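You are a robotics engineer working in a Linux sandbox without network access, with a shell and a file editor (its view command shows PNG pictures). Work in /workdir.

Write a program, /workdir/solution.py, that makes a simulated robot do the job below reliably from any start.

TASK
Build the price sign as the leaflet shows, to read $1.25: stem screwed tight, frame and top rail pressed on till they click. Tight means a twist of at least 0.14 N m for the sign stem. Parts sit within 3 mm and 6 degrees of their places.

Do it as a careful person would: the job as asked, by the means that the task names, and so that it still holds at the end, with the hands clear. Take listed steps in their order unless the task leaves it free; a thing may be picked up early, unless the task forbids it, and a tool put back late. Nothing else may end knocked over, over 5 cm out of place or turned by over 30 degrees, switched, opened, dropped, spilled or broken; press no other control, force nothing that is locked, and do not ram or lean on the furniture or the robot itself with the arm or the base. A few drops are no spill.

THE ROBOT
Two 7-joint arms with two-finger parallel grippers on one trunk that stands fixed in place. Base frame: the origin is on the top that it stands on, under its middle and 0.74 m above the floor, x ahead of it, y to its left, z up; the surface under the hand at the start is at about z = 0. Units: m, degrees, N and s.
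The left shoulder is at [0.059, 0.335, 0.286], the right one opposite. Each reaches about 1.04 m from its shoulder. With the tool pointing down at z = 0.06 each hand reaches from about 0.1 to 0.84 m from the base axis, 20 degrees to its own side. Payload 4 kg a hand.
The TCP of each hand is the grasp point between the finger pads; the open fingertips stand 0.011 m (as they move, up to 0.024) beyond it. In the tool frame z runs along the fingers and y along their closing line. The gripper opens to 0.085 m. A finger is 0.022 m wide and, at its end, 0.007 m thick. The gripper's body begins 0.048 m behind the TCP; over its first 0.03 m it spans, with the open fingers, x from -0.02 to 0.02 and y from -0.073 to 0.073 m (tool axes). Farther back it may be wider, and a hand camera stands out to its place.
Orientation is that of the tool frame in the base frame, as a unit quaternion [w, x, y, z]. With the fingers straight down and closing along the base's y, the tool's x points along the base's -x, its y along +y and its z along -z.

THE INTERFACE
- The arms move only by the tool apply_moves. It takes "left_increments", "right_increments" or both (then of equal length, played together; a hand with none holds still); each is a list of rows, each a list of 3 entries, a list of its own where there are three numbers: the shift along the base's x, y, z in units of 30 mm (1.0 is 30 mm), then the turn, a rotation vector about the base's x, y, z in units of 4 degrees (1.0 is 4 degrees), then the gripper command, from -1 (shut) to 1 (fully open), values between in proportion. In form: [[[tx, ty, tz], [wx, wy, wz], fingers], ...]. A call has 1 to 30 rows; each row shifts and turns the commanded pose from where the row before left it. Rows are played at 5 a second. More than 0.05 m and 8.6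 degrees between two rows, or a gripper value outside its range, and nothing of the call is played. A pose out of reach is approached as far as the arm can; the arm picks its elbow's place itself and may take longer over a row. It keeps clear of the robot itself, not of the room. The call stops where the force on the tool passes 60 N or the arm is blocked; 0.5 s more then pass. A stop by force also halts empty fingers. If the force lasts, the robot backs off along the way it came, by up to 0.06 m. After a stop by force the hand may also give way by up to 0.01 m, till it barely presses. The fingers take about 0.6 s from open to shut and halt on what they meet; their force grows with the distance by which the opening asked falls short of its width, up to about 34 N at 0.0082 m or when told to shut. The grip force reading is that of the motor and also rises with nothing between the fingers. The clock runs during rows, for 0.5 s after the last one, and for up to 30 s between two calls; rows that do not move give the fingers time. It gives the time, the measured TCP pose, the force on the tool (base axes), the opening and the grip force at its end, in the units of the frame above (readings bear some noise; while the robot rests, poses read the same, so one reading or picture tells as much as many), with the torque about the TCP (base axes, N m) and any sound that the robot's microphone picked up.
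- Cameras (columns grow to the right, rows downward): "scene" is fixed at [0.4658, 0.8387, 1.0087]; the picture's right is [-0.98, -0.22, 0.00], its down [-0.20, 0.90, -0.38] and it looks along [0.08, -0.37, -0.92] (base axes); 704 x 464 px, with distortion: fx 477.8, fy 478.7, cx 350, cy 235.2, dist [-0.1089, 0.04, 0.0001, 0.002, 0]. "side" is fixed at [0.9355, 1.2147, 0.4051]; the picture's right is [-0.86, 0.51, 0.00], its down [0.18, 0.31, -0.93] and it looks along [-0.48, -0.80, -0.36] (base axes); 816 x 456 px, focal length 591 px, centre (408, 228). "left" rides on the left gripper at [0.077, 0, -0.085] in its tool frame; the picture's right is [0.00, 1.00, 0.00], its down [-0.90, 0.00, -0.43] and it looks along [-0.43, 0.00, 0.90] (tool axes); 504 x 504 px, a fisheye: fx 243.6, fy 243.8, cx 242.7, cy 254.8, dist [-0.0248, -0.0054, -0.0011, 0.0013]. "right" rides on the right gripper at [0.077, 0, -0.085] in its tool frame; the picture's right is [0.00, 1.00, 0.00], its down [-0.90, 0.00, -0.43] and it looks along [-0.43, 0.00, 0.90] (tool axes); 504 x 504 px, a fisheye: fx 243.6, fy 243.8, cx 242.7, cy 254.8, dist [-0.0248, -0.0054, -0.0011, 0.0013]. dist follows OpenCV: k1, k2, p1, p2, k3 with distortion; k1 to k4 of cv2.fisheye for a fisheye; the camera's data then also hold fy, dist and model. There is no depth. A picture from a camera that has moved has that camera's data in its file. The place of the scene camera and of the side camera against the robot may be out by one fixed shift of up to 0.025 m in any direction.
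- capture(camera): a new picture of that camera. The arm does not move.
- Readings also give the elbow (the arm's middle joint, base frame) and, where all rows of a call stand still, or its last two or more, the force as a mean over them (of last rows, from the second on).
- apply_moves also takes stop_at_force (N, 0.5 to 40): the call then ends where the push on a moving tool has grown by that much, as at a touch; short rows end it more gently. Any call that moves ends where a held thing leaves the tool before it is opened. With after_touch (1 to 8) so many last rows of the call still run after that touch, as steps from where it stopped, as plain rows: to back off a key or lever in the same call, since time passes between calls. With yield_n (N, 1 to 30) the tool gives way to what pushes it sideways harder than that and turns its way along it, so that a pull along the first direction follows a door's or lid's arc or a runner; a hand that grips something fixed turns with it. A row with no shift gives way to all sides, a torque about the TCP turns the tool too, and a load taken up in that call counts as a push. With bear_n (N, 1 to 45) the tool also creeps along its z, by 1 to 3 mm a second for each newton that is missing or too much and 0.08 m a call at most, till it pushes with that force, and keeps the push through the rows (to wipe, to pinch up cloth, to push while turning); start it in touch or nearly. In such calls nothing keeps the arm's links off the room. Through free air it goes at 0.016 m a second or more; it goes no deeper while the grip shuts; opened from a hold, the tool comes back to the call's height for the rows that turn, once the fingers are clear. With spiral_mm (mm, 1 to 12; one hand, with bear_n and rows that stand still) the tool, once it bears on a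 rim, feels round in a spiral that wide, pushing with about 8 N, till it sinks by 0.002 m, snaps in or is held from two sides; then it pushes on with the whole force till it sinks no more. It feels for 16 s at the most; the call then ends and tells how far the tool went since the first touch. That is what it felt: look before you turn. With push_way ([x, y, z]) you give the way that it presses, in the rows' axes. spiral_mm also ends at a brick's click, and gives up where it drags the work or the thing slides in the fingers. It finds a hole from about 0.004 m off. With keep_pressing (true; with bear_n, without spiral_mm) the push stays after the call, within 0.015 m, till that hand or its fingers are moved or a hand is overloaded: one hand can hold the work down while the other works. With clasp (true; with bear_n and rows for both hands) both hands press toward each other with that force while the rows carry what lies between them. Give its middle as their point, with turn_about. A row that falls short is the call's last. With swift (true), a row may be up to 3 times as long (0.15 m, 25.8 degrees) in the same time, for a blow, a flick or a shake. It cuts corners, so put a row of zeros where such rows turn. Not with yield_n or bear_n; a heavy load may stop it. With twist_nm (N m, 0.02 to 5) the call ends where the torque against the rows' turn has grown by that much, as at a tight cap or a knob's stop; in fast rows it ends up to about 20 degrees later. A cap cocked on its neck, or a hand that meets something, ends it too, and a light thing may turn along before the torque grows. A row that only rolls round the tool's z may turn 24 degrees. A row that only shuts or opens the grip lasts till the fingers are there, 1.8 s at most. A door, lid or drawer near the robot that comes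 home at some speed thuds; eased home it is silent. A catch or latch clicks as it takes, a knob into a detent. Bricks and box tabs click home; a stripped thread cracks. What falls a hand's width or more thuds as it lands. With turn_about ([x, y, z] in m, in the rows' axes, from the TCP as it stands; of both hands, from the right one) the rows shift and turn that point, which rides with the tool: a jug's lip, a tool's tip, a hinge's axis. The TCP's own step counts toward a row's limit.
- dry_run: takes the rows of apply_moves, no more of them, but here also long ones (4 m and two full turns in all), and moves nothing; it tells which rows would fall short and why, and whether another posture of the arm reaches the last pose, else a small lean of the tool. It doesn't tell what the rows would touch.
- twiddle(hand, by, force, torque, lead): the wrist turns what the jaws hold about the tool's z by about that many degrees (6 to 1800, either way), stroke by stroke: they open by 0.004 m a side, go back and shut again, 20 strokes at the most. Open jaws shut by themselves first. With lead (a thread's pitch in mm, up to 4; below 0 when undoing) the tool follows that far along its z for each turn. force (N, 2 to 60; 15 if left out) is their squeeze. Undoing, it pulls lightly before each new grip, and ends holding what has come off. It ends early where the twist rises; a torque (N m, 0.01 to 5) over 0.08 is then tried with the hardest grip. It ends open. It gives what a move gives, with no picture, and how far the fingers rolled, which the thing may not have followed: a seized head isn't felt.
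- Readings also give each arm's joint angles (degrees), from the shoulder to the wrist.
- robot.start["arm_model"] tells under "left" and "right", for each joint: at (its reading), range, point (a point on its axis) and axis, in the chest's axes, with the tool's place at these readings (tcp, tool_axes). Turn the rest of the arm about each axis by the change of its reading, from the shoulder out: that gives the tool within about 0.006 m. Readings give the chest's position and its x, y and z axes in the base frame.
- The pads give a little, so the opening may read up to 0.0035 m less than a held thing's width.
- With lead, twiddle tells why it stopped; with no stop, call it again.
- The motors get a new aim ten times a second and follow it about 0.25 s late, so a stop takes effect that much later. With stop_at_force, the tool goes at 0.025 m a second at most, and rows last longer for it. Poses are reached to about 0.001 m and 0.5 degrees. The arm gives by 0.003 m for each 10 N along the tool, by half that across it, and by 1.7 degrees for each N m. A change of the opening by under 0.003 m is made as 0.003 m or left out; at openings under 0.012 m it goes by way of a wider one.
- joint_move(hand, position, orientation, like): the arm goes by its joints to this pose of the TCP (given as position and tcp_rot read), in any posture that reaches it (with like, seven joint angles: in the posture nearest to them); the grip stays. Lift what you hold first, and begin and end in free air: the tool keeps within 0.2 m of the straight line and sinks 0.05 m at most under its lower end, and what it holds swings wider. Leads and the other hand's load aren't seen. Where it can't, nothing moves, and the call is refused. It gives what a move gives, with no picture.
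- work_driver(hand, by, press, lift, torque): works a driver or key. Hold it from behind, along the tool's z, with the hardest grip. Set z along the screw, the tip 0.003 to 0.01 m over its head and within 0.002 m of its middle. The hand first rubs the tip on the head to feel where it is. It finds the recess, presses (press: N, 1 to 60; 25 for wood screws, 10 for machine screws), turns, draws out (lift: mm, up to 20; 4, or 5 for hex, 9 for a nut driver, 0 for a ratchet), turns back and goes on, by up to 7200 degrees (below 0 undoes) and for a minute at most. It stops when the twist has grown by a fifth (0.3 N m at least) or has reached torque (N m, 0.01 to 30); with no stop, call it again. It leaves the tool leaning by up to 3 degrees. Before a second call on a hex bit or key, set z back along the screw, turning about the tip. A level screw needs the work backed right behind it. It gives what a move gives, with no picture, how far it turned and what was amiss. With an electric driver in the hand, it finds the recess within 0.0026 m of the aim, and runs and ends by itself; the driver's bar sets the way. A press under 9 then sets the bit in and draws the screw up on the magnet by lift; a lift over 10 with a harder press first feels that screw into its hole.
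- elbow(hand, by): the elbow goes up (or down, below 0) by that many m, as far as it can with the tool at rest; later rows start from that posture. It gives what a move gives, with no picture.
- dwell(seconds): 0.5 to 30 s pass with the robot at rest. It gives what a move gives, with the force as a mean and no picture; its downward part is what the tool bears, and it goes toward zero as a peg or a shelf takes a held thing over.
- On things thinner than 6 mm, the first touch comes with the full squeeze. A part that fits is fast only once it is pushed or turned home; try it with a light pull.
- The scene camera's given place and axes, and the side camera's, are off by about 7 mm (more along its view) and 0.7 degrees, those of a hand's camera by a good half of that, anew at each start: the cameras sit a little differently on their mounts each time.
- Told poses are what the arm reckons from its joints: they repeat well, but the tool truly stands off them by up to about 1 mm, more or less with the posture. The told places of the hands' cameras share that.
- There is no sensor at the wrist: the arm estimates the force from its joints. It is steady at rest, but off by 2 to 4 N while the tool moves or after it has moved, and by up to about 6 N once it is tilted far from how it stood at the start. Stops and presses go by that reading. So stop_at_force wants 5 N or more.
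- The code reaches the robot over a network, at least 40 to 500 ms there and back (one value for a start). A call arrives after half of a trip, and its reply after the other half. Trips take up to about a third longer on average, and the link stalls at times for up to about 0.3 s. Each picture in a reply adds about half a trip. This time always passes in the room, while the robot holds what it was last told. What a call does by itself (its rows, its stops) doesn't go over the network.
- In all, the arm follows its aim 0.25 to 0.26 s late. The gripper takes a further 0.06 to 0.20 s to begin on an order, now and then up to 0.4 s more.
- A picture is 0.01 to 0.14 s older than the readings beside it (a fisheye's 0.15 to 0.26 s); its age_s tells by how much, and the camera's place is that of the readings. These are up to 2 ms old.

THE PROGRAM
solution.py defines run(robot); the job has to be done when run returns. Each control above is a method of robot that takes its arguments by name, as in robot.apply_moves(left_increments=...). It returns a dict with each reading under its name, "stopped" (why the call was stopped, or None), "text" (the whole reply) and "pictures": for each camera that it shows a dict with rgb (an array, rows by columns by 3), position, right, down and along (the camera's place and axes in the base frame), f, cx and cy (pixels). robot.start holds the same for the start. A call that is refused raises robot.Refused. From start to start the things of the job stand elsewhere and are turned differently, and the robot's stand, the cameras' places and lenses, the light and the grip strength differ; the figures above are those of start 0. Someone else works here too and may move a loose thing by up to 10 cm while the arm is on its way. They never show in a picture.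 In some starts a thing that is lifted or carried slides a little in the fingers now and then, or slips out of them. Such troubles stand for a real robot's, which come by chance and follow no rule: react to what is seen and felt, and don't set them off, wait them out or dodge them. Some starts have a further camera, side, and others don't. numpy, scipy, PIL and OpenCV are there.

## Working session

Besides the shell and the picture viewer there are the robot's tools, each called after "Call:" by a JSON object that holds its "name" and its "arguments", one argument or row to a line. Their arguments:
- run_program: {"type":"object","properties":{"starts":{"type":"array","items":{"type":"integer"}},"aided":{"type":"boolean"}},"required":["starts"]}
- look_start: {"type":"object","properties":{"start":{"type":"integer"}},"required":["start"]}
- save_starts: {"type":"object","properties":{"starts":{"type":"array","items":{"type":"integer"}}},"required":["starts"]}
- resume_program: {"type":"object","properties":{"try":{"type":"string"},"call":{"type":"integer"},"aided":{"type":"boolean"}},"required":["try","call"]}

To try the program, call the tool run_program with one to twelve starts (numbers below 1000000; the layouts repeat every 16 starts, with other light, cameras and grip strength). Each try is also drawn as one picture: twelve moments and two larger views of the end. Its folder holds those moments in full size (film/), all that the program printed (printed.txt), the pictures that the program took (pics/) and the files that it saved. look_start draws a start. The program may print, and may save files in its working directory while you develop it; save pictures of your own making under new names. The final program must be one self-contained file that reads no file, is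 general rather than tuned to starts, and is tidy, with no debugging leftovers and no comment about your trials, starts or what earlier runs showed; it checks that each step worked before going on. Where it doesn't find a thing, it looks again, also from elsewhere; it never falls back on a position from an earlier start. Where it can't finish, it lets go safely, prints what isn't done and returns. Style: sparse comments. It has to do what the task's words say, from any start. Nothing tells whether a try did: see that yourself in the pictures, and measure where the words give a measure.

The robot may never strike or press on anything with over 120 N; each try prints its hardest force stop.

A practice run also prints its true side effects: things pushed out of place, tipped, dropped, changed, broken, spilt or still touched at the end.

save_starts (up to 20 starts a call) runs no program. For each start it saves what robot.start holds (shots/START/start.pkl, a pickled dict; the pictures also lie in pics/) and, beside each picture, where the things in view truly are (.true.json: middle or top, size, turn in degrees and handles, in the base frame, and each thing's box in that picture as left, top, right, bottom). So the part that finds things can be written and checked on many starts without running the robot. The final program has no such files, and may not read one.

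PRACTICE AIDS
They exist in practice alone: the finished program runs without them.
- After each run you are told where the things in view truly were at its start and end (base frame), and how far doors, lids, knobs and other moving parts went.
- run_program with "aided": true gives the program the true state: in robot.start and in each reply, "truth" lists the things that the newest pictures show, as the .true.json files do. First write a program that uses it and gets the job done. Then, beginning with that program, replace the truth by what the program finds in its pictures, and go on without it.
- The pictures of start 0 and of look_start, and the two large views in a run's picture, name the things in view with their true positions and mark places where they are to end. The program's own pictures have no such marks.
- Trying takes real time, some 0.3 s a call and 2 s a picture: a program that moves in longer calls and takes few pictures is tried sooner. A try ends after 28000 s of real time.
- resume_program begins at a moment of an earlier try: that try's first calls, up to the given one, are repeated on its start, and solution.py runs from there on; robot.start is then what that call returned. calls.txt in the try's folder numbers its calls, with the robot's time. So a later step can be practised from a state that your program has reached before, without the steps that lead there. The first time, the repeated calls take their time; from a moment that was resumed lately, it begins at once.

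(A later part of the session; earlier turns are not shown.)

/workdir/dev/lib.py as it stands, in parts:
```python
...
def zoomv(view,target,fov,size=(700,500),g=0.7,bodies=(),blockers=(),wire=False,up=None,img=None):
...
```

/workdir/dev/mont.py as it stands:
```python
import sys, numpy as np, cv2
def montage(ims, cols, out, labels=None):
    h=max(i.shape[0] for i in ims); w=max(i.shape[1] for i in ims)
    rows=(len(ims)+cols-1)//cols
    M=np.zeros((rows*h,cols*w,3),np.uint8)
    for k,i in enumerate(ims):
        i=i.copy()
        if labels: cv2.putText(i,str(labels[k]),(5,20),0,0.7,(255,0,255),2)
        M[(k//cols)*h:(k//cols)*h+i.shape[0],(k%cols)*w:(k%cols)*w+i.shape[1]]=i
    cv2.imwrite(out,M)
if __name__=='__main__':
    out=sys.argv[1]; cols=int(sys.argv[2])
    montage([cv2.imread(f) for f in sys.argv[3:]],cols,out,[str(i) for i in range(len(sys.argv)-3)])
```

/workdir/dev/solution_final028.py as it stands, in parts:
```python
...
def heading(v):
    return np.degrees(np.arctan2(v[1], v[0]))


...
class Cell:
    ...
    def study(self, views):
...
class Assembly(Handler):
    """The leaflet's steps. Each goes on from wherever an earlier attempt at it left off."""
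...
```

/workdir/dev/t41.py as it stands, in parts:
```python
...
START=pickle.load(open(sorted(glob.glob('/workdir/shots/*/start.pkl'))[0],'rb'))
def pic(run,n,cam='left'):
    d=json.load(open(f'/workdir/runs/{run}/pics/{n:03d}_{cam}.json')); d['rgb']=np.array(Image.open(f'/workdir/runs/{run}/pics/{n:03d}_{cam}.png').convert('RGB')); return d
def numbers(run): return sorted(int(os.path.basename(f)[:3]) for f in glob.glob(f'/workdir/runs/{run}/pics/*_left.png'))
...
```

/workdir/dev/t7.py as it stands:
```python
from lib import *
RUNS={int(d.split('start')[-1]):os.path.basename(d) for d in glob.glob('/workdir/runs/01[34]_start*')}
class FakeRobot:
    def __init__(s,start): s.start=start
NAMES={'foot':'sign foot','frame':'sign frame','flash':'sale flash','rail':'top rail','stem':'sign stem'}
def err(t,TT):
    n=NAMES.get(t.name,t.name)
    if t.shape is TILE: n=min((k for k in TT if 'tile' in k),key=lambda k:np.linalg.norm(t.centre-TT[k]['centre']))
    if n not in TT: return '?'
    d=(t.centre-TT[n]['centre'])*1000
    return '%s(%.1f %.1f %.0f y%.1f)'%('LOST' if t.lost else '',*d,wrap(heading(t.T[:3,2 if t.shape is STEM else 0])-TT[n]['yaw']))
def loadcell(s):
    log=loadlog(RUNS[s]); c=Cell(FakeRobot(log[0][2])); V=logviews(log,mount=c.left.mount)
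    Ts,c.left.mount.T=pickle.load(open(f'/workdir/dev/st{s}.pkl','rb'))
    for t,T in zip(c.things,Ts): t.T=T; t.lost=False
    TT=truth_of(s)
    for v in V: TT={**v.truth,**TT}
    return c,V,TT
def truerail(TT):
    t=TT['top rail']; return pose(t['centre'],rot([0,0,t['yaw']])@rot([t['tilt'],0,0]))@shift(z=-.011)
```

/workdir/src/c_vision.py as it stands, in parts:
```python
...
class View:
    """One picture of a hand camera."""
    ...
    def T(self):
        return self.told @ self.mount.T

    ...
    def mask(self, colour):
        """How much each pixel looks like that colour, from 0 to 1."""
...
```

```bash
cd /workdir; cat src/c_vision.py src/d_search.py
```

```text
# ---------------------------------------------------------------- pictures

BENCH_RGB = np.array([128.0, 97.0, 65.0])


def ramp(v, zero, one):
    return np.clip((v - zero) / (one - zero), 0, 1)


def sample(image, uv):
    flat = uv.reshape(-1, 2).astype(np.float32)
    flat = np.vstack([flat, np.zeros((-len(flat) % 1024, 2), np.float32)]).reshape(-1, 1024, 2)
    out = cv2.remap(image, flat[..., 0], flat[..., 1], cv2.INTER_LINEAR)
    return out.reshape(-1, *image.shape[2:])[:uv[..., 0].size].reshape(*uv.shape[:-1], *image.shape[2:])


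class Mount:
    """How a hand camera truly sits, against its told place, and the bench's colour in it."""

    def __init__(self):
        self.T, self.gain = np.eye(4), np.ones(3)


class View:
    """One picture of a hand camera."""

    def __init__(self, picture, width, mount):
        self.data, self.mount = picture, mount
        u, _, v = np.linalg.svd(np.c_[picture["right"], picture["down"], picture["along"]])
        self.told = pose(picture["position"], u @ v)
        self.tool = self.told @ inv(CAMERA)
        self.gripper, self.hiders = gripper(self.tool, width, False), []
        self.rgb = picture["rgb"].astype(np.float32)
        self.rgb *= self._white_balance().astype(np.float32)
        self.masks = {}

    @property
    def T(self):
        return self.told @ self.mount.T

    def project(self, points, T=None):
        q = apply(inv(self.T if T is None else T), points)
        d = self.data
        r = np.hypot(q[..., 0], q[..., 1]) + 1e-12
        a = np.arctan2(r, q[..., 2])
        bent = np.where(a < 1.4, a * np.polyval([*d["dist"][3::-1], 1], a * a), 9.0) / r
        return np.stack([d["f"] * q[..., 0] * bent + d["cx"], d["fy"] * q[..., 1] * bent + d["cy"]], -1)

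    def rays(self, uv):
        d = self.data
        xy = (np.asarray(uv, float) - (d["cx"], d["cy"])) / (d["f"], d["fy"])
        a = r = np.linalg.norm(xy, axis=-1, keepdims=True) + 1e-9
        for _ in range(5):
            a = r / np.polyval([*d["dist"][3::-1], 1], a * a)
        return np.concatenate([xy / r * np.sin(a), np.cos(a)], -1) @ self.T[:3, :3].T

    def inside(self, uv, margin=4):
        h, w = self.rgb.shape[:2]
        d = self.data
        return ((np.hypot(uv[..., 0] - d["cx"], uv[..., 1] - d["cy"]) < 1.06 * d["f"] - margin)
                & (uv > margin).all(-1) & (uv < (w - 1 - margin, h - 1 - margin)).all(-1))

    def sees(self, points, blockers=()):
        """Which points are in the picture with nothing in front of them."""
        eye = self.T[:3, 3]
        rays, far = unit(points - eye), np.linalg.norm(points - eye, axis=1)
        seen = self.inside(self.project(points)) & (self.gripper.entry(eye, rays, 1.5 * MM) > far - 3 * MM)
        for body in blockers:
            seen &= body.entry(eye, rays, 0.3 * MM) > far - 2 * MM
        return seen

    def _white_balance(self):
        u, v = np.meshgrid(np.linspace(0.35, 0.85, 40), np.linspace(0.25, 0.75, 40))
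        uv = self.project(np.stack([u, v, 0 * u], -1).reshape(-1, 3))
        c = sample(self.rgb, uv[self.inside(uv, 25)]) + 1 if self.inside(uv, 25).any() else np.ones((1, 3))
        c = c[(c[:, 0] > 1.15 * c[:, 1]) & (c[:, 0] < 1.6 * c[:, 1]) & (c[:, 1] > 1.15 * c[:, 2])
              & (c[:, 1] < 2.0 * c[:, 2]) & (c[:, 0] > 60)]
        if len(c) > 150:
            c = c[c[:, 1] < 1.25 * np.quantile(c[:, 1], 0.35)]
            self.mount.gain = BENCH_RGB / np.median(c, axis=0)
        return self.mount.gain

    def mask(self, colour):
        """How much each pixel looks like that colour, from 0 to 1."""
        if colour not in self.masks:
            r, g, b = cv2.GaussianBlur(self.rgb, (0, 0), 0.6).transpose(2, 0, 1)
            light, warm = (r + g + b) / 3, (r - b) / (r + b + 20)
            red, yellow = (r - g) / (r + g + 20), (g - b) / (g + b + 20)
            self.masks[colour] = {
                "black": lambda: ramp(np.abs(r - b), 36, 16) * ramp(light, 150, 110) * ramp(g - r, 22, 10),
                "steel": lambda: ramp(warm, 0.24, 0.12) * ramp(light, 45, 75) * ramp(g - r, 22, 10),
                "shiny": lambda: ramp(warm, 0.24, 0.12) * ramp(light, 70, 130),
                "white": lambda: ramp(np.abs(warm), 0.19, 0.12) * ramp(light, 110, 140) * ramp(g - r, 22, 10),
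                "wood": lambda: ramp(light, 105, 140) * ramp(warm, 0.1, 0.16) * ramp(yellow, 0.4, 0.28)
                * ramp(red, 0.22, 0.16),
                "tile": lambda: np.maximum(ramp(yellow, 0.24, 0.5) * ramp(red, 0.22, 0.14) * ramp(red, -0.12, -0.05),
                                           ramp(red, 0.25, 0.48)),
                "orange": lambda: np.maximum(ramp(red, 0.17, 0.3), ramp(r - g, 50, 85)) * ramp(red, 0.58, 0.48)
                * ramp(yellow, 0.12, 0.24),
                "green": lambda: cv2.morphologyEx(ramp(red, 0.02, -0.12) * ramp(yellow, 0.02, 0.08), cv2.MORPH_CLOSE,
                                                  np.ones((9, 9))),
            }[colour]().astype(np.float32)
        return self.masks[colour]


# ---------------------------------------------------------------- fitting parts to pictures

def outline(body, view, blockers=()):
    """The visible points of a body's outline: own places, colours, pixels and outward normals."""
    s, R, eye = body.shape, body.T[:3, :3], view.T[:3, 3]
    sight = s.points - apply(inv(body.T), eye)
    pick = np.flatnonzero((sight * s.side_a).sum(1) * (sight * s.side_b).sum(1) < 0)
    others = [b for b in [*blockers, *view.hiders] if b is not body]
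    pick = pick[view.sees(apply(body.T, s.points[pick]), others)]
    out = unit(np.cross(s.along[pick], sight[pick]))
    out *= np.sign((out * (s.side_a[pick] + s.side_b[pick])).sum(1))[:, None]
    points, out, far = apply(body.T, s.points[pick]), out @ R.T, np.linalg.norm(sight[pick], axis=1)
    keep = body.entry(eye, unit(points - eye), -0.2 * MM) > far - 1.5 * MM
    beside = unit(points + out * far[:, None] * 0.008 - eye)
    for colour in set(s.colours[pick]):
        for other in [body, *others]:
            which = np.flatnonzero(keep & (s.colours[pick] == colour))
            keep[which] = np.isinf(other.entry(eye, beside[which], colour=colour))
    pick, points, out = pick[keep], points[keep], out[keep]
    uv = view.project(points)
    normal = unit(view.project(points + s.along[pick] @ R.T * 1e-4) - uv)[:, ::-1] * (1, -1)
    normal *= np.sign(((view.project(points + out * 1e-4) - uv) * normal).sum(1))[:, None]
    return s.points[pick], s.colours[pick], uv, normal


def find_edges(view, colours, uv, normal, reach):
    """Offsets (px) along the normals to where each colour ends, and how clear each is."""
    steps = np.arange(-reach - 2, reach + 2.01, 0.5)
    side = normal[:, ::-1] * (1, -1)
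    lines = uv[:, None, None] + normal[:, None, None] * steps[:, None, None] + side[:, None, None] * [[-1], [0], [1]]
    member = np.zeros(lines.shape[:2])
    for colour in set(colours):
        member[colours == colour] = sample(view.mask(colour), lines[colours == colour]).mean(2)
    drop, contrast = ((a[:, :-8] + a[:, 1:-7] - a[:, 7:-1] - a[:, 8:]) / 2 for a in (member, sample(view.rgb, lines).mean(2)))
    contrast = np.where((colours == "black")[:, None], -contrast.sum(2) / 1.7, np.linalg.norm(contrast, axis=2))
    glossy = np.isin(colours, ("black", "steel"))[:, None]  # these mirror the bench, so plain contrast counts too
    drop = np.maximum(drop, glossy * 0.55 * contrast / (np.abs(contrast) + 14))
    best = (drop * np.exp(-0.5 * (steps[4:-4] / reach) ** 2)).argmax(1)
    clear, offset = drop[np.arange(len(uv)), best], steps[4:-4][best]
    fine = np.arange(-2, 2.01, 0.5)
    for _ in range(2):
        line = (uv[:, None, None] + normal[:, None, None] * (offset[:, None] + fine)[..., None, None]
                + side[:, None, None] * [[-1], [0], [1]])
        c = sample(view.rgb, line).mean(2)
        step = c[:, :2].mean(1) - c[:, -2:].mean(1)
        slope = np.maximum(((c[:, :-1] - c[:, 1:]) * step[:, None]).sum(2), 0) ** 2 + 1e-6
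        offset = offset + slope @ (fine[1:] - 0.25) / slope.sum(1)
    return offset, ramp(clear, 0.2, 0.6) * ramp(np.linalg.norm(step, axis=1), 12, 45)


class Free:
    """A pose to be fitted: how far (mm, degrees) it may stray, in the axes of `about`."""

    def __init__(self, owners, spread, about=None):
        self.owners, self.starts, self.spread = owners, [o.T for o in owners], np.array(spread, float)
        self.about = about if about is not None else pose(owners[0].centre)
        self.axes = np.flatnonzero(self.spread)
        self.value = np.zeros(len(self.axes))

    def set(self, value):
        d = np.zeros(6)
        d[self.axes] = value
        for owner, start in zip(self.owners, self.starts):
            owner.T = nudged(self.about, d) @ inv(self.about) @ start


def fit(bodies, views, frees, blockers=(), reaches=(6, 4, 2.5, 2)):
    """Moves the free poses till the outlines lie on the edges. Returns which points of each body match."""
    slots = np.cumsum([0] + [len(f.axes) for f in frees])
    spread = np.concatenate([f.spread[f.axes] for f in frees])
    value = np.concatenate([f.value for f in frees])
    for reach in reaches:
        pairs = []
        for body, view in itertools.product(bodies, views):
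            points, colours, uv, normal = outline(body, view, [*bodies, *blockers])
            if len(points) > 3:
                offset, clear = find_edges(view, colours, uv, normal, reach)
                pixels = MM * view.data["f"] / np.linalg.norm(body.centre - view.T[:3, 3])
                pairs.append((body, view, points, uv + offset[:, None] * normal, normal, clear, pixels))
        if not pairs:
            return dict.fromkeys(bodies, [])
        clear = np.concatenate([p[5] * min(1, p[6] / 1.5) for p in pairs])

        def errors(owners=None, base=None):
            return [((v.project(apply(b.T, pts)) - at) * n).sum(1)
                    if owners is None or b in owners or v.mount in owners else base[i]
                    for i, (b, v, pts, at, n, _, _) in enumerate(pairs)]

        base = errors()
        now, slopes = np.concatenate(base), []
        for f in frees:
            for k in range(len(f.axes)):
                f.set(f.value + 0.01 * np.eye(len(f.axes))[k])
                slopes.append((np.concatenate(errors(f.owners, base)) - now) / 0.01)
            f.set(f.value)
        blur = np.repeat(np.eye(len(pairs)), [len(e) for e in base], axis=0)  # an outline may look a little fat or thin
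        J, prior = np.c_[np.array(slopes).T, blur], np.r_[spread, np.full(len(pairs), 0.6)] ** -2
        step = np.zeros(len(prior))
        for scale in (reach, reach / 2, reach / 3, reach / 4, reach / 4):
            weight = clear / (1 + ((now + J @ step) / scale) ** 2) ** 2
            H = J.T @ (J * weight[:, None]) + np.diag(prior)
            step = -np.linalg.solve(H, J.T @ (weight * now) + np.pad(value, (0, len(pairs))) * prior)
        value = value + step[:len(value)]
        for f, a, b in zip(frees, slots, slots[1:]):
            f.value = value[a:b]
            f.doubt = np.sqrt(np.diag(np.linalg.inv(H)))[a:b]  #DEV
            f.set(f.value)
    hits = [(p[0], (np.abs(e) < max(1, 0.6 * p[6])) & (p[5] > 0.25)) for p, e in zip(pairs, errors())]
    return {body: [hit for b, own in hits if b is body for hit in own] for body in bodies}


def likeliest(body, views, blockers, poses):
    """Of these poses near a body's own, the one whose outline lies best on the edges of its colour."""
    scores = np.zeros(len(poses))
    for view in views:
        points, _, _, normal = (a[::2] for a in outline(body, view, blockers))
        if len(points) > 8:
            uv = view.project((poses[:, :3, :3] @ points.T + poses[:, :3, 3:]).transpose(0, 2, 1))
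            drop, contrast = (sample(image, uv - 2 * normal) - sample(image, uv + 2 * normal)
                              for image in (view.mask(body.shape.colour), view.rgb))
            contrast = np.linalg.norm(contrast, axis=2)
            scores += (drop + 0.5 * contrast / (contrast + 20)).mean(1)
    return poses[scores.argmax()]


def share(*matches, unseen=0.0):
    """The share of the points that match, leaning toward `unseen` where few are in view."""
    return (sum(map(np.sum, matches)) + 8 * unseen) / (sum(map(len, matches)) + 8)


# ---------------------------------------------------------------- finding parts

def place_camera_by_fingers(views):
    """Shifts a camera's mount till the inner edges of the open pads lie where the pictures show them."""
    t = np.linspace(0, 1, 10)[:, None]
    edges = [((-8, y, 10.8) + t * (17, 0, 0), X, UP) for y in (-42.6, 42.6)]
    edges += [((-10.4, y, 8) + t * (0, 0, -30), UP, -X) for y in (-42.6, 42.6)]
    points, along, out = (np.vstack([np.broadcast_to(e[k], (10, 3)) for e in edges]) for k in range(3))
    mount = views[0].mount

    def pixels(at):
        return views[0].project(at * MM, CAMERA @ mount.T)

    shifts = np.array(list(itertools.product(np.arange(-11, 12), repeat=3)))
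    inner, outer = pixels(points + shifts[:, None] - 2 * out), pixels(points + shifts[:, None] + 2 * out)
    best = shifts[sum(sample(v.mask("black"), inner) - sample(v.mask("black"), outer) for v in views).sum(1).argmax()]
    for reach in (5, 3, 2, 2):
        uv = pixels(points + best)
        normal = unit(pixels(points + best + along) - uv)[:, ::-1] * (1, -1)
        normal *= np.sign(dot(pixels(points + best + out) - uv, normal))[:, None]
        J = np.tile(np.array([dot(pixels(points + best + d) - uv, normal) for d in np.eye(3)]).T, (len(views), 1))
        offset, clear = np.hstack([find_edges(v, np.array(["black"] * len(uv)), uv, normal, reach) for v in views])
        weight = clear / (1 + (2 * offset / reach) ** 2) ** 2
        best = best + np.linalg.solve(J.T @ (J * weight[:, None]) + 0.02 * np.eye(3), J.T @ (weight * offset))
    mount.T = inv(CAMERA) @ shift(*-best * MM) @ CAMERA @ mount.T


def filled(mask):
    """The mask with the print inside its patches filled in."""
    patches = binary_fill_holes(cv2.dilate((mask > 0.4).astype(np.uint8), np.ones((3, 3))))
    return np.maximum(mask, cv2.erode(patches.astype(np.float32), np.ones((7, 7))))


class Cloud:
    """How much the views agree that each cell of a box holds a colour."""

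    def __init__(self, views, colour, blockers, frame, low, high, step):
        self.origin, self.step = frame @ shift(*low), step
        size = np.ceil((np.subtract(high, low)) / step).astype(int) + 1
        self.cells = apply(self.origin, np.indices(size).reshape(3, -1).T * step).astype(np.float32)
        total, count = np.zeros((2, len(self.cells)), np.float32)
        for view in views:
            eye, (h, w) = view.T[:3, 3], view.rgb.shape[:2]
            grid = np.indices((h // 3, w // 3))[::-1].reshape(2, -1).T * 3.0
            rays = view.rays(grid)
            depth = np.where(view.inside(grid) & np.isinf(view.gripper.entry(eye, rays, 2 * MM)), 9.0, 0.0)
            if colour == "steel":  # it can't be told from the floor or the wall
                depth[np.isinf(BENCH_TOP.entry(eye, rays))] = 0
            for body in [*blockers, *view.hiders]:
                depth = np.minimum(depth, body.entry(eye, rays) + 1.5 * step)
                if colour == body.shape.colour or {colour, body.shape.colour} == {"tile", "orange"} or body.shape is LEAFLET:
                    depth[body.entry(eye, rays, 2 * MM) < np.inf] = 0
            uv = view.project(self.cells)
            depth = cv2.erode(depth.reshape(h // 3, w // 3).astype(np.float32), np.ones((2, 2)))
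            seen = sample(depth, np.round(uv / 3)) > np.linalg.norm(self.cells - eye, axis=1)
            total += seen * sample(filled(view.mask(colour)) if colour in ("tile", "orange") else view.mask(colour), uv)
            count += seen
        self.values = np.pad(((total / np.maximum(count + 0.3, 2)) ** 2).reshape(size), 1)

    def at(self, poses, points):
        T = (inv(self.origin) @ poses).astype(np.float32)
        index = (T[:, :3, :3] @ points.T.astype(np.float32) + T[:, :3, 3:]) / self.step + 1.5
        return self.values[tuple(np.clip(index[:, k].astype(int), 0, n - 1) for k, n in enumerate(self.values.shape))]

    def score(self, shape, poses):
        inner, outer = probes(shape, self.step)
        sunk = np.maximum(0, -(poses[:, 2, :3] @ inner.T + poses[:, 2, 3:]).min(1) - MM)
        return self.at(poses, inner).mean(1) - self.at(poses, outer).mean(1) - 30 * sunk


@functools.lru_cache(None)
def probes(shape, step):
    """Points in the coloured bulk of a shape, and in the air round it."""
    rng = np.random.default_rng(0)
    solids = [s for s in shape.solids if s.colour == shape.colour]
    faces = np.vstack([rng.dirichlet(np.full(len(s.corners), 2 / len(s.corners)), int(2 + 2e5 * s.radius ** 2)) @ s.corners
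                       for s in solids])
    margin = 4 * step * (shape.high - shape.low > 2 * MM)
    air = rng.uniform(shape.low - margin, shape.high + margin, (20000, 3))
    distance = np.min([s.distance(air) for s in shape.solids], axis=0)
    return rng.permutation(faces)[:70], air[(distance > 1.5 * step) & (distance < 3 * step)][:110]


def merged(bodies):
    """The bodies as one shape in the first one's axes, led by the colour that is easiest to find."""
    if bodies[0].shape is LEAFLET:
        return LEAFLET_FOOTPRINT
    solids = [Solid(apply(inv(bodies[0].T) @ b.T, s.corners) / MM, s.colour) for b in bodies for s in b.shape.solids]
    shape = Shape(sorted(solids, key=lambda s: s.colour in (None, "wood")), 50)
    lead = np.vstack([s.corners for s in solids if s.colour == shape.colour])
    shape.centre = (lead.min(0) + lead.max(0)) / 2
    return shape


def search(shape, cloud, attitudes, tumbled=False, yaws=(0, 360), count=3):
    """The likeliest poses of a shape in a cloud, from these attitudes and heights or tumbled any way."""
    rng = np.random.default_rng(0)
    inner = probes(shape, cloud.step)[0]
    values = cloud.values[1:-1, 1:-1, 1:-1].ravel().astype(float) ** 3
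    if values.max() < 0.02:
        return []
    n, telling = 24000, slice(2 * (shape.colour == "steel"), 3)  # the stem's roll makes no difference
    T = pose(R=rot(rng.uniform(*yaws, (n, 1)) * UP)) @ np.array(attitudes)[rng.integers(len(attitudes), size=n)]
    spread = np.array([1, 1, tumbled, tumbled, tumbled, 1], float)
    if tumbled:
        T = pose(R=Rotation.random(n, random_state=0).as_matrix())
    anchors = (T[:, :3, :3] @ inner[rng.integers(len(inner), size=n), :, None])[..., 0] + T[:, :3, 3]
    T = moved(T, (cloud.cells[rng.choice(len(values), n, p=values / values.sum())] - anchors) * spread[:3])
    for keep, reach in ((150, 3), (80, 2), (50, 1.5), (40, 1), (30, 0.7), (30, 0.5), (count, 0)):
        scores, best = cloud.score(shape, T), []
        centres = T[:, :3, :3] @ shape.centre + T[:, :3, 3]
        while len(best) < keep and scores.max() > 0.05:
            k = scores.argmax()
            best.append(T[k])
            near = np.flatnonzero(np.linalg.norm(centres - centres[k], axis=1) < (2 if reach else 4) * cloud.step)
            alike = np.abs((T[near, :3, telling] * T[k, :3, telling]).sum(1)).min(1) > (0.97 if reach else 0.9)
            scores[near[alike]] = 0
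            scores[np.linalg.norm(centres - centres[k], axis=1) < shape.radius] *= 1 - 0.3 / keep  # leaves room for other places
        if not reach or not best:
            return best
        d = rng.normal(size=(len(best), 40, 6)) * spread * reach * cloud.step * np.repeat([1, 57 / shape.radius], 3)
        d[:, 0] = 0
        T, d = np.repeat(best, 40, axis=0), d.reshape(-1, 6)
        centres = T[:, :3, :3] @ shape.centre + T[:, :3, 3]
        T = pose(centres + d[:, :3], rot(d[:, 3:])) @ pose(-centres) @ T


def likeness(view, T, xs, y, zs, pattern, smear, channel):
    """How well the picture of a part's front face agrees with a pattern of ink, from -1 to 1."""
    points = np.stack(np.broadcast_arrays(xs[None], y, zs[:, None]), -1).reshape(-1, 3)
    if angle(view.T[:3, 3] - apply(T, points.mean(0) * MM), -T[:3, 1]) > 72:
        return 0.0
    seen = view.sees(apply(T, points * MM))
    if seen.mean() < 0.6:
        return 0.0
    slips = np.array([(a, 0, b) for a in (-1, 0, 1) for b in (-1, 0, 1)]) * 1.2
    ink = sample(view.rgb[..., channel], view.project(apply(T, (points[seen] + slips[:, None, None] + smear[:, None]) * MM))).mean(1)
    return max(np.corrcoef(a, pattern.ravel()[seen])[0, 1] for a in ink)


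def read_tile(view, T):
    """How well each glyph matches a tile at that pose."""
    smear = np.array([(a, 0, b) for a in (-0.7, 0.7) for b in (-0.7, 0.7)])
    return {name: likeness(view, T, np.arange(-15, 16, 2.5), -2, np.arange(60, 14, -3), ink if name == "$" else -ink, smear, 1)
            for name, ink in GLYPHS.items()}


def read_rail(view, T):
    """How well the gaps between the words match a rail that stands right way up at that pose."""
    smear = np.array([(a, 0, b) for a in (-0.7, 0.7) for b in range(-5, 6)])
    xs = np.arange(-50, 51, 2.0)
    ink = -np.exp(-0.5 * ((xs[:, None] - RAIL_GAPS) / 2) ** 2).sum(1)
    return max(likeness(view, T @ side, xs, -8, np.array([11]), ink, smear, 0) for side in (turn(), turn(z=180)))
```

```bash
cd /workdir; cat src/f_cell.py
```

```text
# ---------------------------------------------------------------- the workplace

FACING = turn(z=-135)  # how a thing stands that faces the bench's front
SURROUNDINGS = [BENCH_TOP] + [Body(Shape([solid]), BENCH) for solid in (
    box(2400, (-500, -400), (0, 1200)), box((-900, -420), (-480, 140), (0, 130)), box((400, 900), (-480, 140), (0, 170)))]
UNSEEN = Body(Shape([box(900, (-400, -130), (0, 275)), box(900, (-130, 140), (0, 200))]), BENCH)
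WORK_AREA = np.array([(-0.42, -0.44, 0), (0.40, 0.14, 0.27)])
SURVEY = (((-250, 120, 400), (-160, -50)), ((-190, -110, 440), (-160, -30)), ((110, -70, 440), (150, -30)),
          ((210, 130, 390), (150, -50)), ((-30, 230, 360), (-20, -60)))
LENGTHWISE = np.array([(x, 0, 0, 0, 0, 0) for x in range(-100, 101, 2)])
SLIDES = np.r_[[(x, 0, z, 0, a, 0) for x in range(-20, 21, 2) for z in range(-16, 27, 2) for a in range(-24, 25, 3)], LENGTHWISE]
ON_THE_LEVEL = np.array([1, 1, 0, 0, 0, 1])


class Cell:
    """The robot, the things on its bench, and the looking that keeps track of them."""

    def __init__(self, robot):
        self.robot, self.reply = robot, dict(robot.start)
        self.left = Hand(self, "left", (0.38, 0.6, 0.3), (0.38, 0.335, 0.376), [0, 2, 0, 88, 0, 90, 0], stride=29, roll=125)
        self.right = Hand(self, "right", (0.3, -0.04, 0.3), (0.3, -0.04, 0.3), [80, 11, 36, 98, -6, 73, -44], stride=6, roll=80)
        self.hands = self.left, self.right
        self.leaflet, self.foot = Thing("leaflet", Kind(LEAFLET), None, FACING), Thing("foot", Kind(FOOT))
        self.numeral_block = Thing("numeral block", Kind(NUMERAL_BLOCK, [UP]), None, FACING)
        self.fitting_block = Thing("fitting block", Kind(FITTING_BLOCK, [UP]), None, FACING)
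        self.frame = Thing("frame", FRAME_KIND, self.fitting_block, FACING @ FRAME_IN_BLOCK)
        self.flash = Thing("flash", FLASH_KIND, self.fitting_block, FACING @ FLASH_IN_BLOCK)
        self.tiles = [Thing("tile", TILE_KIND, self.numeral_block, FACING @ slot) for slot in BLOCK_SLOTS]
        self.rail, self.stem = Thing("rail", RAIL_KIND), Thing("stem", STEM_KIND)
        self.things = [self.leaflet, self.foot, self.fitting_block, self.frame, self.flash, self.numeral_block,
                       *self.tiles, self.rail, self.stem]
        self.surveys, self.clicked = 0, False

    def call(self, control, **arguments):
        try:
            reply = getattr(self.robot, control)(**arguments)
        except self.robot.Refused as refusal:
            raise Trouble(f"a call was refused ({refusal})") from None
        self.reply.update(reply)
        self.clicked |= any(sound in str(reply.get("heard")) for sound in ("snap", "click"))
        return reply

    def other(self, hand):
        return self.right if hand is self.left else self.left

    def holder(self, thing):
        return next((hand for hand in self.hands if hand.load is thing), None)

    def standing(self, but=()):
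        return [t for t in self.things if not t.lost and t not in but and not self.holder(t)]

    def group(self, root):
        return [root] + [t for t in self.things if t.root is root and t is not root]

    def skyline(self):
        return max([0.11] + [t.heights[1] for t in self.standing([self.leaflet])])

    def obstacles(self, hand):
        other = self.other(hand)
        return [*SURROUNDINGS, *self.standing(), *other.bodies(other.aim), *other.limbs()] + ([UNSEEN] if self.leaflet.lost else [])

    def put(self, root, T):
        change = T @ inv(root.T)
        for thing in self.group(root):
            thing.T = change @ thing.T

    def match(self, root, views, spread, reaches, unseen=0.0):
        """Fits a thing, with all that sits in it, to the views. Returns the share of its outline that matches."""
        group = self.group(root)
        free = Free(group, np.full(6, spread) if root.askew else spread * ON_THE_LEVEL + (0, 0, 0.5, 0, 0, 0))
        matches = fit(group, views, [free], self.standing(group), reaches)
        if not root.askew:
            free.set(free.value * (1, 1, 0, 1))  # the height only takes up the error in the camera's
        return share(*matches.values(), unseen=unseen)

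    def locate(self, root, views, within=2.0, least=0.7):
        """Searches the views for a thing, with all that sits in it, within some distance of its last place."""
        group, before, large = self.group(root), root.T, root is self.leaflet
        shape, last = merged(group), apply(inv(BENCH), root.centre)
        rests = [shift(z=level) @ T for T in root.kind.rests for level in (0, 0.019)[:1 + root.fallen]]
        low, high = np.maximum(WORK_AREA[0], last - within), np.minimum(WORK_AREA[1], last + within)
        high[2] = max(apply(T, shape.corners)[:, 2].max() for T in rests) + 0.012
        if root.fallen:
            high[2] = min(WORK_AREA[1, 2], self.skyline() + shape.radius)
        cloud = Cloud(views, shape.colour, self.standing(group), BENCH, low, high, 0.01 if large else 0.004)
        yaws = heading(FACING[:3, 0]) + np.array([-1, 1]) * (20 if large else 180)
        options = [(T, True) for T in root.haunts] if root.lost else [(before, root.askew)]
        options += [(T, askew) for askew in (False, True)[:1 + root.fallen]
                    for T in search(shape, cloud, rests, askew, yaws, 3 + 2 * root.fallen)]
        found = []
        for T, askew in options:
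            for turned in flipped(shape, T, root.kind.flips[:1]):
                root.askew = askew
                self.put(root, turned)
                if root is self.rail:  # its long edges match wherever along them it lies
                    root.T = likeliest(root, views, self.standing(group), nudged(turned, LENGTHWISE))
                matched = self.match(root, views, 6 + 14 * large, (20, 14, 8, 5, 3) if large else (8, 5, 3, 2))
                bulk = max(cloud.score(shape, np.array([T, root.T])))
                afloat = max(0, min(root.clearance(o) for o in [BENCH_TOP, *self.standing(group)]) - 0.004) * askew
                note("candidate", root, askew, bulk, matched - 25 * afloat)  #DEV
                found.append((bulk + matched - 25 * afloat - 0.1 * askew + 0.04 * root.T[:3, 0] @ before[:3, 0], root.T, askew))
        score, T, root.askew = max(found, key=lambda f: f[0], default=(0, before, False))
        self.put(root, T if score > least else before)
        self.put(root, moved(root.T, -UP * root.heights[0] * (root.heights[0] < 0.0035)))
        for thing in group:
            thing.lost = bool(score <= least)
        note("located", root, score)  #DEV

    def calibrate(self, views):
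        """Finds the left camera's turn from how its views of the same things agree."""
        groups = [self.group(t) for t in (self.foot, self.fitting_block, self.numeral_block) if not t.lost]
        bodies = sum(groups, [])
        for reaches in (4, 3, 2), (2, 2):
            frees = [Free(group, 3 * ON_THE_LEVEL) for group in groups]
            frees.append(Free([self.left.mount], [0.3] * 3 + [0.5] * 3, inv(CAMERA)))
            fit(bodies, views, frees, self.standing(bodies), reaches)
            place_camera_by_fingers(views)

    def survey(self):
        """Looks the bench over, from other places each time, and finds what isn't where it was."""
        views, rng = [], np.random.default_rng(self.surveys)
        for eye, target in SURVEY:
            eye = eye + rng.uniform(-50, 50, 3) * (self.surveys > 0)
            eye[1] = min(eye[1], 70 if self.left.load else np.inf)
            eyes = [apply(BENCH, eye * (k, 1, 1) * MM) for k in (1, 0.8, 0.6)]
            views.append(self.left.look_from(apply(BENCH, np.r_[target, 0] * MM), eyes))
        self.study([v for v in views if v])

    def study(self, views):
        first, self.surveys = self.surveys == 0, self.surveys + 1
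        if first:
            place_camera_by_fingers(views)
        roots = [t for t in self.things if t.root is t and not self.holder(t)]
        for root in roots:
            if not root.lost and self.match(root, views, 3, (4, 3, 2)) < 0.4:
                for thing in self.group(root):
                    thing.lost = True
        for root in roots:
            if first and root is self.rail:
                self.calibrate(views)
            if root.lost:
                self.locate(root, views, least=0.45 if root.fallen else 0.7)  # a fallen thing gets a closer look anyway
                root.fallen |= root.lost and bool(root.kind.grips) and not first

    def look_at(self, thing, *stations, distance=0.22):
        """Pictures of a thing from about these azimuths and elevations, where little hides it."""
        def hidden(eye):
            sight = apply(thing.T, thing.shape.points[::7]) - eye
            first = np.min([o.entry(eye, unit(sight)) for o in self.standing([thing])], axis=0)
            return round(3 * np.mean(first < np.linalg.norm(sight, axis=1) - 0.003)) * thing.fallen

        views = []
        for azimuth, elevation in stations:
            eyes = [thing.centre + (distance + d) * direction(azimuth + a, elevation + e)
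                    for d in (0, 0.07) for e in (0, 14, -16)[:2 + thing.fallen] for a in (0, 25, -25, 50, -50)]
            views.append(self.left.look_from(thing.centre, sorted(eyes, key=hidden)))
        if not any(views):
            raise Trouble(f"the {thing.name} can't be looked at")
        return [v for v in views if v]

    def follow(self, root, views, witness=None):
        """Corrects a thing's place from new views. If they don't match, it is searched for nearby, also in the witness's view."""
        before, centre, askew = root.T, root.centre, root.askew
        matched = self.match(root, views, 1 if askew else 3, (8, 5, 3, 2), 1.0)
        note("follow", root, matched, *difference(before, root.T))  #DEV
        if matched < 0.4:
            self.put(root, before)
            self.locate(root, views + ([witness.look()] if witness else []), 0.22)
            if root.lost or np.linalg.norm(root.centre - centre) > 0.004:
                raise Trouble(f"the {root.name} is not where it was seen")
            self.put(root, before)
            root.askew = askew

    def adjust(self, thing, views, play):
        """Fits a thing alone, within its play in its own axes. Returns the share of its outline that matches."""
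        before = thing.T  #DEV
        matched = share(fit([thing], views, [Free([thing], play, thing.T)], self.standing(), (4, 3, 2))[thing])
        note("adjust", thing, matched, *difference(before, thing.T))  #DEV
        return matched

    def read(self, thing, views):
        """Reads a tile or the rail, which tells the way round it is and a tile's label."""
        readings = []
        for T, view in itertools.product(flipped(thing.shape, thing.T, thing.kind.flips), views):
            scores = read_tile(view, T) if thing.shape is TILE else {"rail": read_rail(view, T)}
            readings += [(score, label, T) for label, score in scores.items() if thing.label in (None, label)]
        score, label, T = max(readings, key=lambda r: r[0])
        note("read", thing, label, *sorted(r[0] for r in readings)[:-4:-1])  #DEV
        if score > (0.6 if thing.shape is TILE else 0.4):
            thing.T, thing.label, thing.way_known = T, label, True
            thing.name = f"tile {label}" if thing.shape is TILE else label

    def inspect(self, thing):
        """Takes a close look at a thing before it is picked up."""
        if thing.lost:
            raise Trouble(f"the {thing.name} is not to be seen")
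        if thing.seat:
            views = self.look_at(thing, (heading(-thing.T[:3, 1]), 52))
            self.follow(thing.root, views)
            if self.adjust(thing, views, (1, 0.5, 0, 1, 0, 0.5)) < 0.3:
                thing.lose()
                raise Trouble(f"the {thing.name} is not in its place")
        else:
            before, side = thing.T, unit(np.cross(UP, thing.T[:3, 2 * (thing is self.stem)]))
            side = heading(side * np.sign(side @ BENCH[:3, 1]))
            views = self.look_at(thing, *[(side + 90, 55), (side - 90, 55)] * thing.fallen, (side, 50), (side, 84))
            if not thing.fallen:
                self.choose_attitude(thing, views)
            self.locate(thing, views, thing.shape.radius + 0.1)
            if thing.lost:
                raise Trouble(f"the {thing.name} is not where it was seen")
            if not thing.fallen:
                self.follow(thing, views[-1:])
            if thing.shape in (TILE, RAIL):
                thing.T = min(flipped(thing.shape, thing.T, (X, Y, UP)), key=lambda T: gap(before, T)[1])
                thing.way_known &= gap(before, thing.T)[1] < 40
        if thing.shape in (TILE, RAIL):
            self.read(thing, views)
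        else:
            thing.way_known = True

    def choose_attitude(self, thing, views):
        """Finds which way a loose thing rests on the bench."""
        centre, yaw, found = thing.centre, heading(thing.T[:3, 0]), []
        for rest in thing.kind.rests:
            T = turn(z=yaw) @ rest
            for thing.T in flipped(thing.shape, moved(T, (centre - apply(T, thing.shape.centre)) * (1, 1, 0)),
                                   [Y] * (thing.shape in (STEM, FLASH))):
                found.append((self.match(thing, views, 5, (12, 8, 5, 3, 2)), thing.T))
        note("attitude", thing, *[f[0] for f in found])  #DEV
        thing.T = max(found, key=lambda f: f[0])[1]

    def watch_load(self):
        """Takes a picture of the left hand's load with the right hand, from as near the fingers' closing line as it can."""
        target, closing = self.left.load.centre - UP * 0.02, self.left.T[:3, 1]
        places = [(far, direction(a, e)) for far in (0.22, 0.29, 0.37) for a in range(-200, -60, 12) for e in (16, 30, 48)]
        places = sorted((5 * far - 4 * abs(way @ closing) + abs(way[2] - 0.44), *target + far * way)
                        for far, way in places if abs(way @ closing) > 0.25)
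        return self.right.look_from(target, np.array(places)[:, 1:], ((0, -6, 0), (28, 0, 0), (-28, 0, 0)))

    def check_hold(self, own, side, seat):
        """Measures from both hands' views how the left hand's load has slid between the fingers."""
        hand, thing, group, blockers = self.left, self.left.load, self.group(seat.root), self.standing()
        pads, before, views, cameras, found = hand.T @ shift(z=0.012), thing.T, [own], [], []
        own.hiders = []
        if side:
            side.mount = copy.copy(side.mount)
            views, cameras = [own, side], [Free([side.mount], [1.5, 1.5, 2, 0.3, 0.3, 0.4], np.eye(4))]
            fit(group, [side], cameras, [*blockers, thing])
        for thing.T in before, likeliest(thing, views, blockers, nudged(pads, SLIDES) @ inv(pads) @ before):
            lead, free = 0.05 * (thing.T is before), Free([thing], (3, 0.7, 3, 0.5, 3, 0.4), pads)
            matched = share(fit([thing, *group], views, [free, *cameras], blockers, (5, 3, 2, 2))[thing])
            found.append((matched + lead, difference(pads, thing.T @ inv(before) @ pads)))
            note("hold", thing, found[-1][0], *found[-1][1], "|", *free.doubt[::2], "|", *[v for c in cameras for v in c.value])  #DEV
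        matched, slide = max(found, key=lambda f: f[0])
        slide *= (1, 0, 1, 0, 1, 0)
        thing.T = nudged(pads, slide * (matched > 0.5) * ramp(np.linalg.norm(slide), 1, 2.2)) @ inv(pads) @ before
        hand.hold = inv(hand.T) @ thing.T
        note("held", thing)  #DEV
```

```bash
cd /workdir/dev; cat lib.py; cat > t50.py <<'EOF'
from t41 import *
run=sys.argv[1] if len(sys.argv)>1 else '031_start602'
j=Assembly(FakeRobot(START))
def nt(w,t,*v): print(w,t.name,np.round(t.centre*1000),'%.0f'%heading(t.T[:3,0]),np.round(np.array(v,float),2))
lib.note=nt
V=[View(pic(run,k),.085,j.left.mount) for k in numbers(run)[1:6]]
j.study(V)
print(j.left.mount.gain)
c=np.array([.42,.339,.03])
rows=[np.hstack([zoomv(v,c,40,(320,280),g=1) for v in V])]
for m in 'tile','wood':
    rows.append(np.hstack([zoomv(v,c,40,(320,280),g=1,img=np.dstack([v.mask(m)*255]*3)) for v in V]))
cv2.imwrite('/tmp/a.png',np.vstack(rows))
EOF
OMP_NUM_THREADS=1 python t50.py
```

```text
import sys, glob, pickle, json, os, time
sys.path.insert(0,'/workdir/dev')
for _f in sorted(glob.glob('/workdir/src/*.py')): exec(compile(open(_f).read(),_f,'exec'))
from mont import montage
def note(what,thing,*v): print('  ',what,thing.name,*['%.2f'%x if isinstance(x,float) else x for x in v])
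np.set_printoptions(linewidth=200,precision=2,suppress=True)
def gam(im,g): return (255*(np.clip(im,0,255)/255.)**g).astype(np.uint8)
def zoomv(view,target,fov,size=(700,500),g=0.7,bodies=(),blockers=(),wire=False,up=None,img=None):
    eye=view.T[:3,3]; a=unit(np.array(target)-eye)
    up=view.T[:3,1] if up is None and abs(a[2])>0.97 else (UP if up is None else up)
    r=unit(np.cross(a,up)); d=np.cross(a,r)
    f=size[0]/2/np.tan(np.radians(fov/2)); u,v=np.meshgrid(np.arange(size[0])-size[0]/2,np.arange(size[1])-size[1]/2)
    m=view.project(eye+a+u[...,None]/f*r+v[...,None]/f*d).astype(np.float32)
    im=gam(cv2.remap(view.rgb if img is None else img,m[...,0],m[...,1],cv2.INTER_CUBIC),g)[...,::-1].copy()
    def px(P): q=P-eye; return np.c_[q@r,q@d]/(q@a)[:,None]*f+np.array(size)/2
    for b in bodies:
        if wire:
            s=b.shape; P=apply(b.T,s.points); far=np.linalg.norm(P-eye,axis=1)
            k=((s.side_a*s.side_b).sum(1)<0.85)&(b.entry(eye,unit(P-eye),-0.15*MM)>far-1.2*MM)
            for p in px(P[k]): cv2.circle(im,(int(p[0]*16),int(p[1]*16)),8,(255,255,0),-1,cv2.LINE_AA,4)
        pts,col,uv,n=outline(b,view,[*bodies,*blockers])
        if len(pts)==0: continue
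        off,cl=find_edges(view,col,uv,n,2)
        for p,o,c in zip(px(apply(b.T,pts)),off,cl):
            cv2.circle(im,(int(p[0]*16),int(p[1]*16)),10,(0,255,0) if abs(o)<0.6 and c>.25 else ((255,0,255) if c<=.25 else (0,0,255)),-1,cv2.LINE_AA,4)
    return im
def orthov(view,T,xr,yr,s=5,g=0.6,grid=10):
    xs=np.arange(xr[0],xr[1],1/s); ys=np.arange(yr[1],yr[0],-1/s); u,v=np.meshgrid(xs,ys)
    m=view.project(apply(T,np.stack([u,v,0*u],-1)*MM)).astype(np.float32)
    im=gam(cv2.remap(view.rgb,m[...,0],m[...,1],cv2.INTER_CUBIC),g)[...,::-1].copy()
    for x in range(int(np.ceil(xr[0]/grid))*grid,int(xr[1]),grid):
        for y in range(int(np.ceil(yr[0]/grid))*grid,int(yr[1]),grid):
            cv2.circle(im,(int((x-xr[0])*s),int((yr[1]-y)*s)),1,(255,255,0),-1)
        cv2.putText(im,str(x),(int((x-xr[0])*s)-8,im.shape[0]-3),0,0.35,(255,0,255),1)
    for y in range(int(np.ceil(yr[0]/grid))*grid,int(yr[1]),grid):
        cv2.putText(im,str(y),(0,int((yr[1]-y)*s)+4),0,0.35,(255,0,255),1)
    return im
def truth_of(s):
    T={}
    for f in glob.glob(f'/workdir/shots/{s}/pics/*.true.json'):
        for t in json.load(open(f))['things']: T[t['name']]=t
    return T
def stand(t,z): return pose([*t['centre'][:2],z],rot([0,0,t['yaw']]))
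def loadviews(run,cam='left',mount=None):
    m=mount or Mount()
    return [View(s['pic'],s['rd'][cam+'_width'],m) for s in pickle.load(open(f'/workdir/runs/{run}/shots.pkl','rb')) if s['cam']==cam]
def fitdims(build,P,bodyviews,frees,blockers=(),others=(),views=None,iters=5,reaches=(4,3,2,2,2,2,2,2),sig=2.):
    """GN on shape parameters; correspondences follow the perturbed shape by nearest sample"""
    from scipy.spatial import cKDTree
    keys=list(P); P0=dict(P)
    for it in range(iters):
        sh=build(P)
        for b,_ in bodyviews: b.shape=sh
        for b,vs in bodyviews: 
            fr=[f for f in frees if f.owners[0] is b]
            if fr: fit([b],vs,fr,blockers,(reaches[it],))
        shp=[build({**P,k:P[k]+0.05}) for k in keys]
        rows=[];res=[];W=[]
        for b,vs in bodyviews:
            for v in vs:
                pts,col,uv,n=outline(b,v,blockers)
                if len(pts)<4: continue
                off,cl=find_edges(v,col,uv,n,reaches[it])
                idx=cKDTree(sh.points).query(pts)[1]; J=[]
                for s2 in shp:
                    d,j=cKDTree(s2.points).query(pts,k=4); al=np.abs((s2.along[j]*sh.along[idx][:,None]).sum(2))>0.98
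                    j=j[np.arange(len(j)),al.argmax(1)]; D=s2.points[j]-pts; D-=sh.along[idx]*(D*sh.along[idx]).sum(1)[:,None]
                    D[np.linalg.norm(D,axis=1)>0.2e-3]=0
                    J.append(((v.project(apply(b.T,pts+D))-uv)*n).sum(1)/0.05)
                rows.append(np.array(J).T); res.append(off); W.append(cl/(1+(off/(reaches[it]/2))**2)**2)
        J=np.vstack(rows); r=np.concatenate(res); w=np.concatenate(W)
        H=J.T@(J*w[:,None])+np.eye(len(keys))/sig**2
        st=np.linalg.solve(H,J.T@(w*r)-np.array([P[k]-P0[k] for k in keys])/sig**2)
        for k,s in zip(keys,st): P[k]+=s
    print({k:(round(P[k],2),round(float(s),2)) for k,s in zip(keys,np.sqrt(np.diag(np.linalg.inv(H))))},'rms',np.sqrt((w*r*r).sum()/w.sum()))
    for b,_ in bodyviews: b.shape=build(P)
    return P
def loadlog(run):
    d=glob.glob(f'/workdir/runs/{run}')[0]; log=pickle.load(open(d+'/log.pkl','rb'))
    files={c:sorted(glob.glob(f'{d}/pics/*_{c}.png')) for c in ('left','right','scene','side')}
    k=dict.fromkeys(files,0)
    for name,kw,r in log:
        if isinstance(r,dict):
            for c,p in r['pictures'].items():
                p['rgb']=cv2.imread(files[c][k[c]])[...,::-1].copy(); k[c]+=1
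    return log
def logviews(log,cam='left',mount=None):
    m=mount or Mount(); w=None; out=[]
    for name,kw,r in log:
        if isinstance(r,dict):
            w=r.get(cam+'_width',w)
            if cam in r['pictures']: out.append(View(r['pictures'][cam],w,m)); out[-1].truth={t['name']:t for t in r.get('truth',[])}
    return out
candidate leaflet [764. 310. 132.] -135 [0.   0.51 0.35]
candidate leaflet [823. 369. 132.] -135 [0.   0.48 0.23]
candidate leaflet [756. 302. 132.] -135 [0.   0.49 0.31]
located leaflet [764. 310. 132.] -135 [0.91]
candidate foot [503. 552.  16.] -57 [0.   0.71 0.14]
candidate foot [503. 552.  16.] -13 [0.   0.7  0.14]
candidate foot [503. 552.  16.] 48 [0.   0.7  0.14]
located foot [503. 552.  16.] -13 [0.88]
candidate fitting block [825. 574.  10.] 52 [0.   0.51 0.2 ]
candidate fitting block [760. 624.  10.] -127 [0.   0.51 0.31]
candidate fitting block [766. 632.  10.] -127 [0.   0.49 0.31]
candidate fitting block [831. 581.  10.] 52 [0.   0.49 0.19]
candidate fitting block [825. 573.  10.] 52 [0.   0.5  0.16]
candidate fitting block [759. 624.  10.] -127 [0.   0.47 0.31]
located fitting block [760. 624.  10.] -127 [0.87]
candidate numeral block [426. 336.   9.] -140 [0.   0.21 0.22]
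candidate numeral block [426. 336.   9.] 40 [0.   0.21 0.22]
candidate numeral block [475. 279.  10.] -139 [0.   0.18 0.14]
candidate numeral block [475. 279.  10.] 41 [0.   0.18 0.14]
candidate numeral block [519. 222.  10.] -141 [0.   0.14 0.12]
candidate numeral block [519. 222.  10.] 39 [0.   0.14 0.12]
located numeral block [ 0.  0. 10.] -135 [0.47]
candidate rail [625. 734.  11.] 71 [0.   0.55 0.44]
candidate rail [625. 734.  11.] -109 [0.   0.55 0.44]
candidate rail [625. 734.  11.] -109 [0.   0.5  0.44]
candidate rail [625. 734.  11.] 71 [0.   0.5  0.44]
candidate rail [625. 734.  11.] 71 [0.   0.49 0.44]
candidate rail [625. 734.  11.] -109 [0.   0.49 0.44]
located rail [625. 734.  11.] 71 [1.]
candidate stem [534. 236.  36.] 41 [0.   0.52 0.25]
candidate stem [532. 239.  36.] -139 [0.   0.52 0.27]
candidate stem [702. 406.  12.] 136 [0.   0.51 0.34]
candidate stem [703. 407.  12.] -44 [0.   0.51 0.37]
candidate stem [747. 450.  12.] -45 [0.   0.48 0.32]
candidate stem [745. 451.  12.] 130 [0.   0.48 0.27]
located stem [703. 407.  12.] -44 [0.9]
[0.95 0.94 0.9 ]
```

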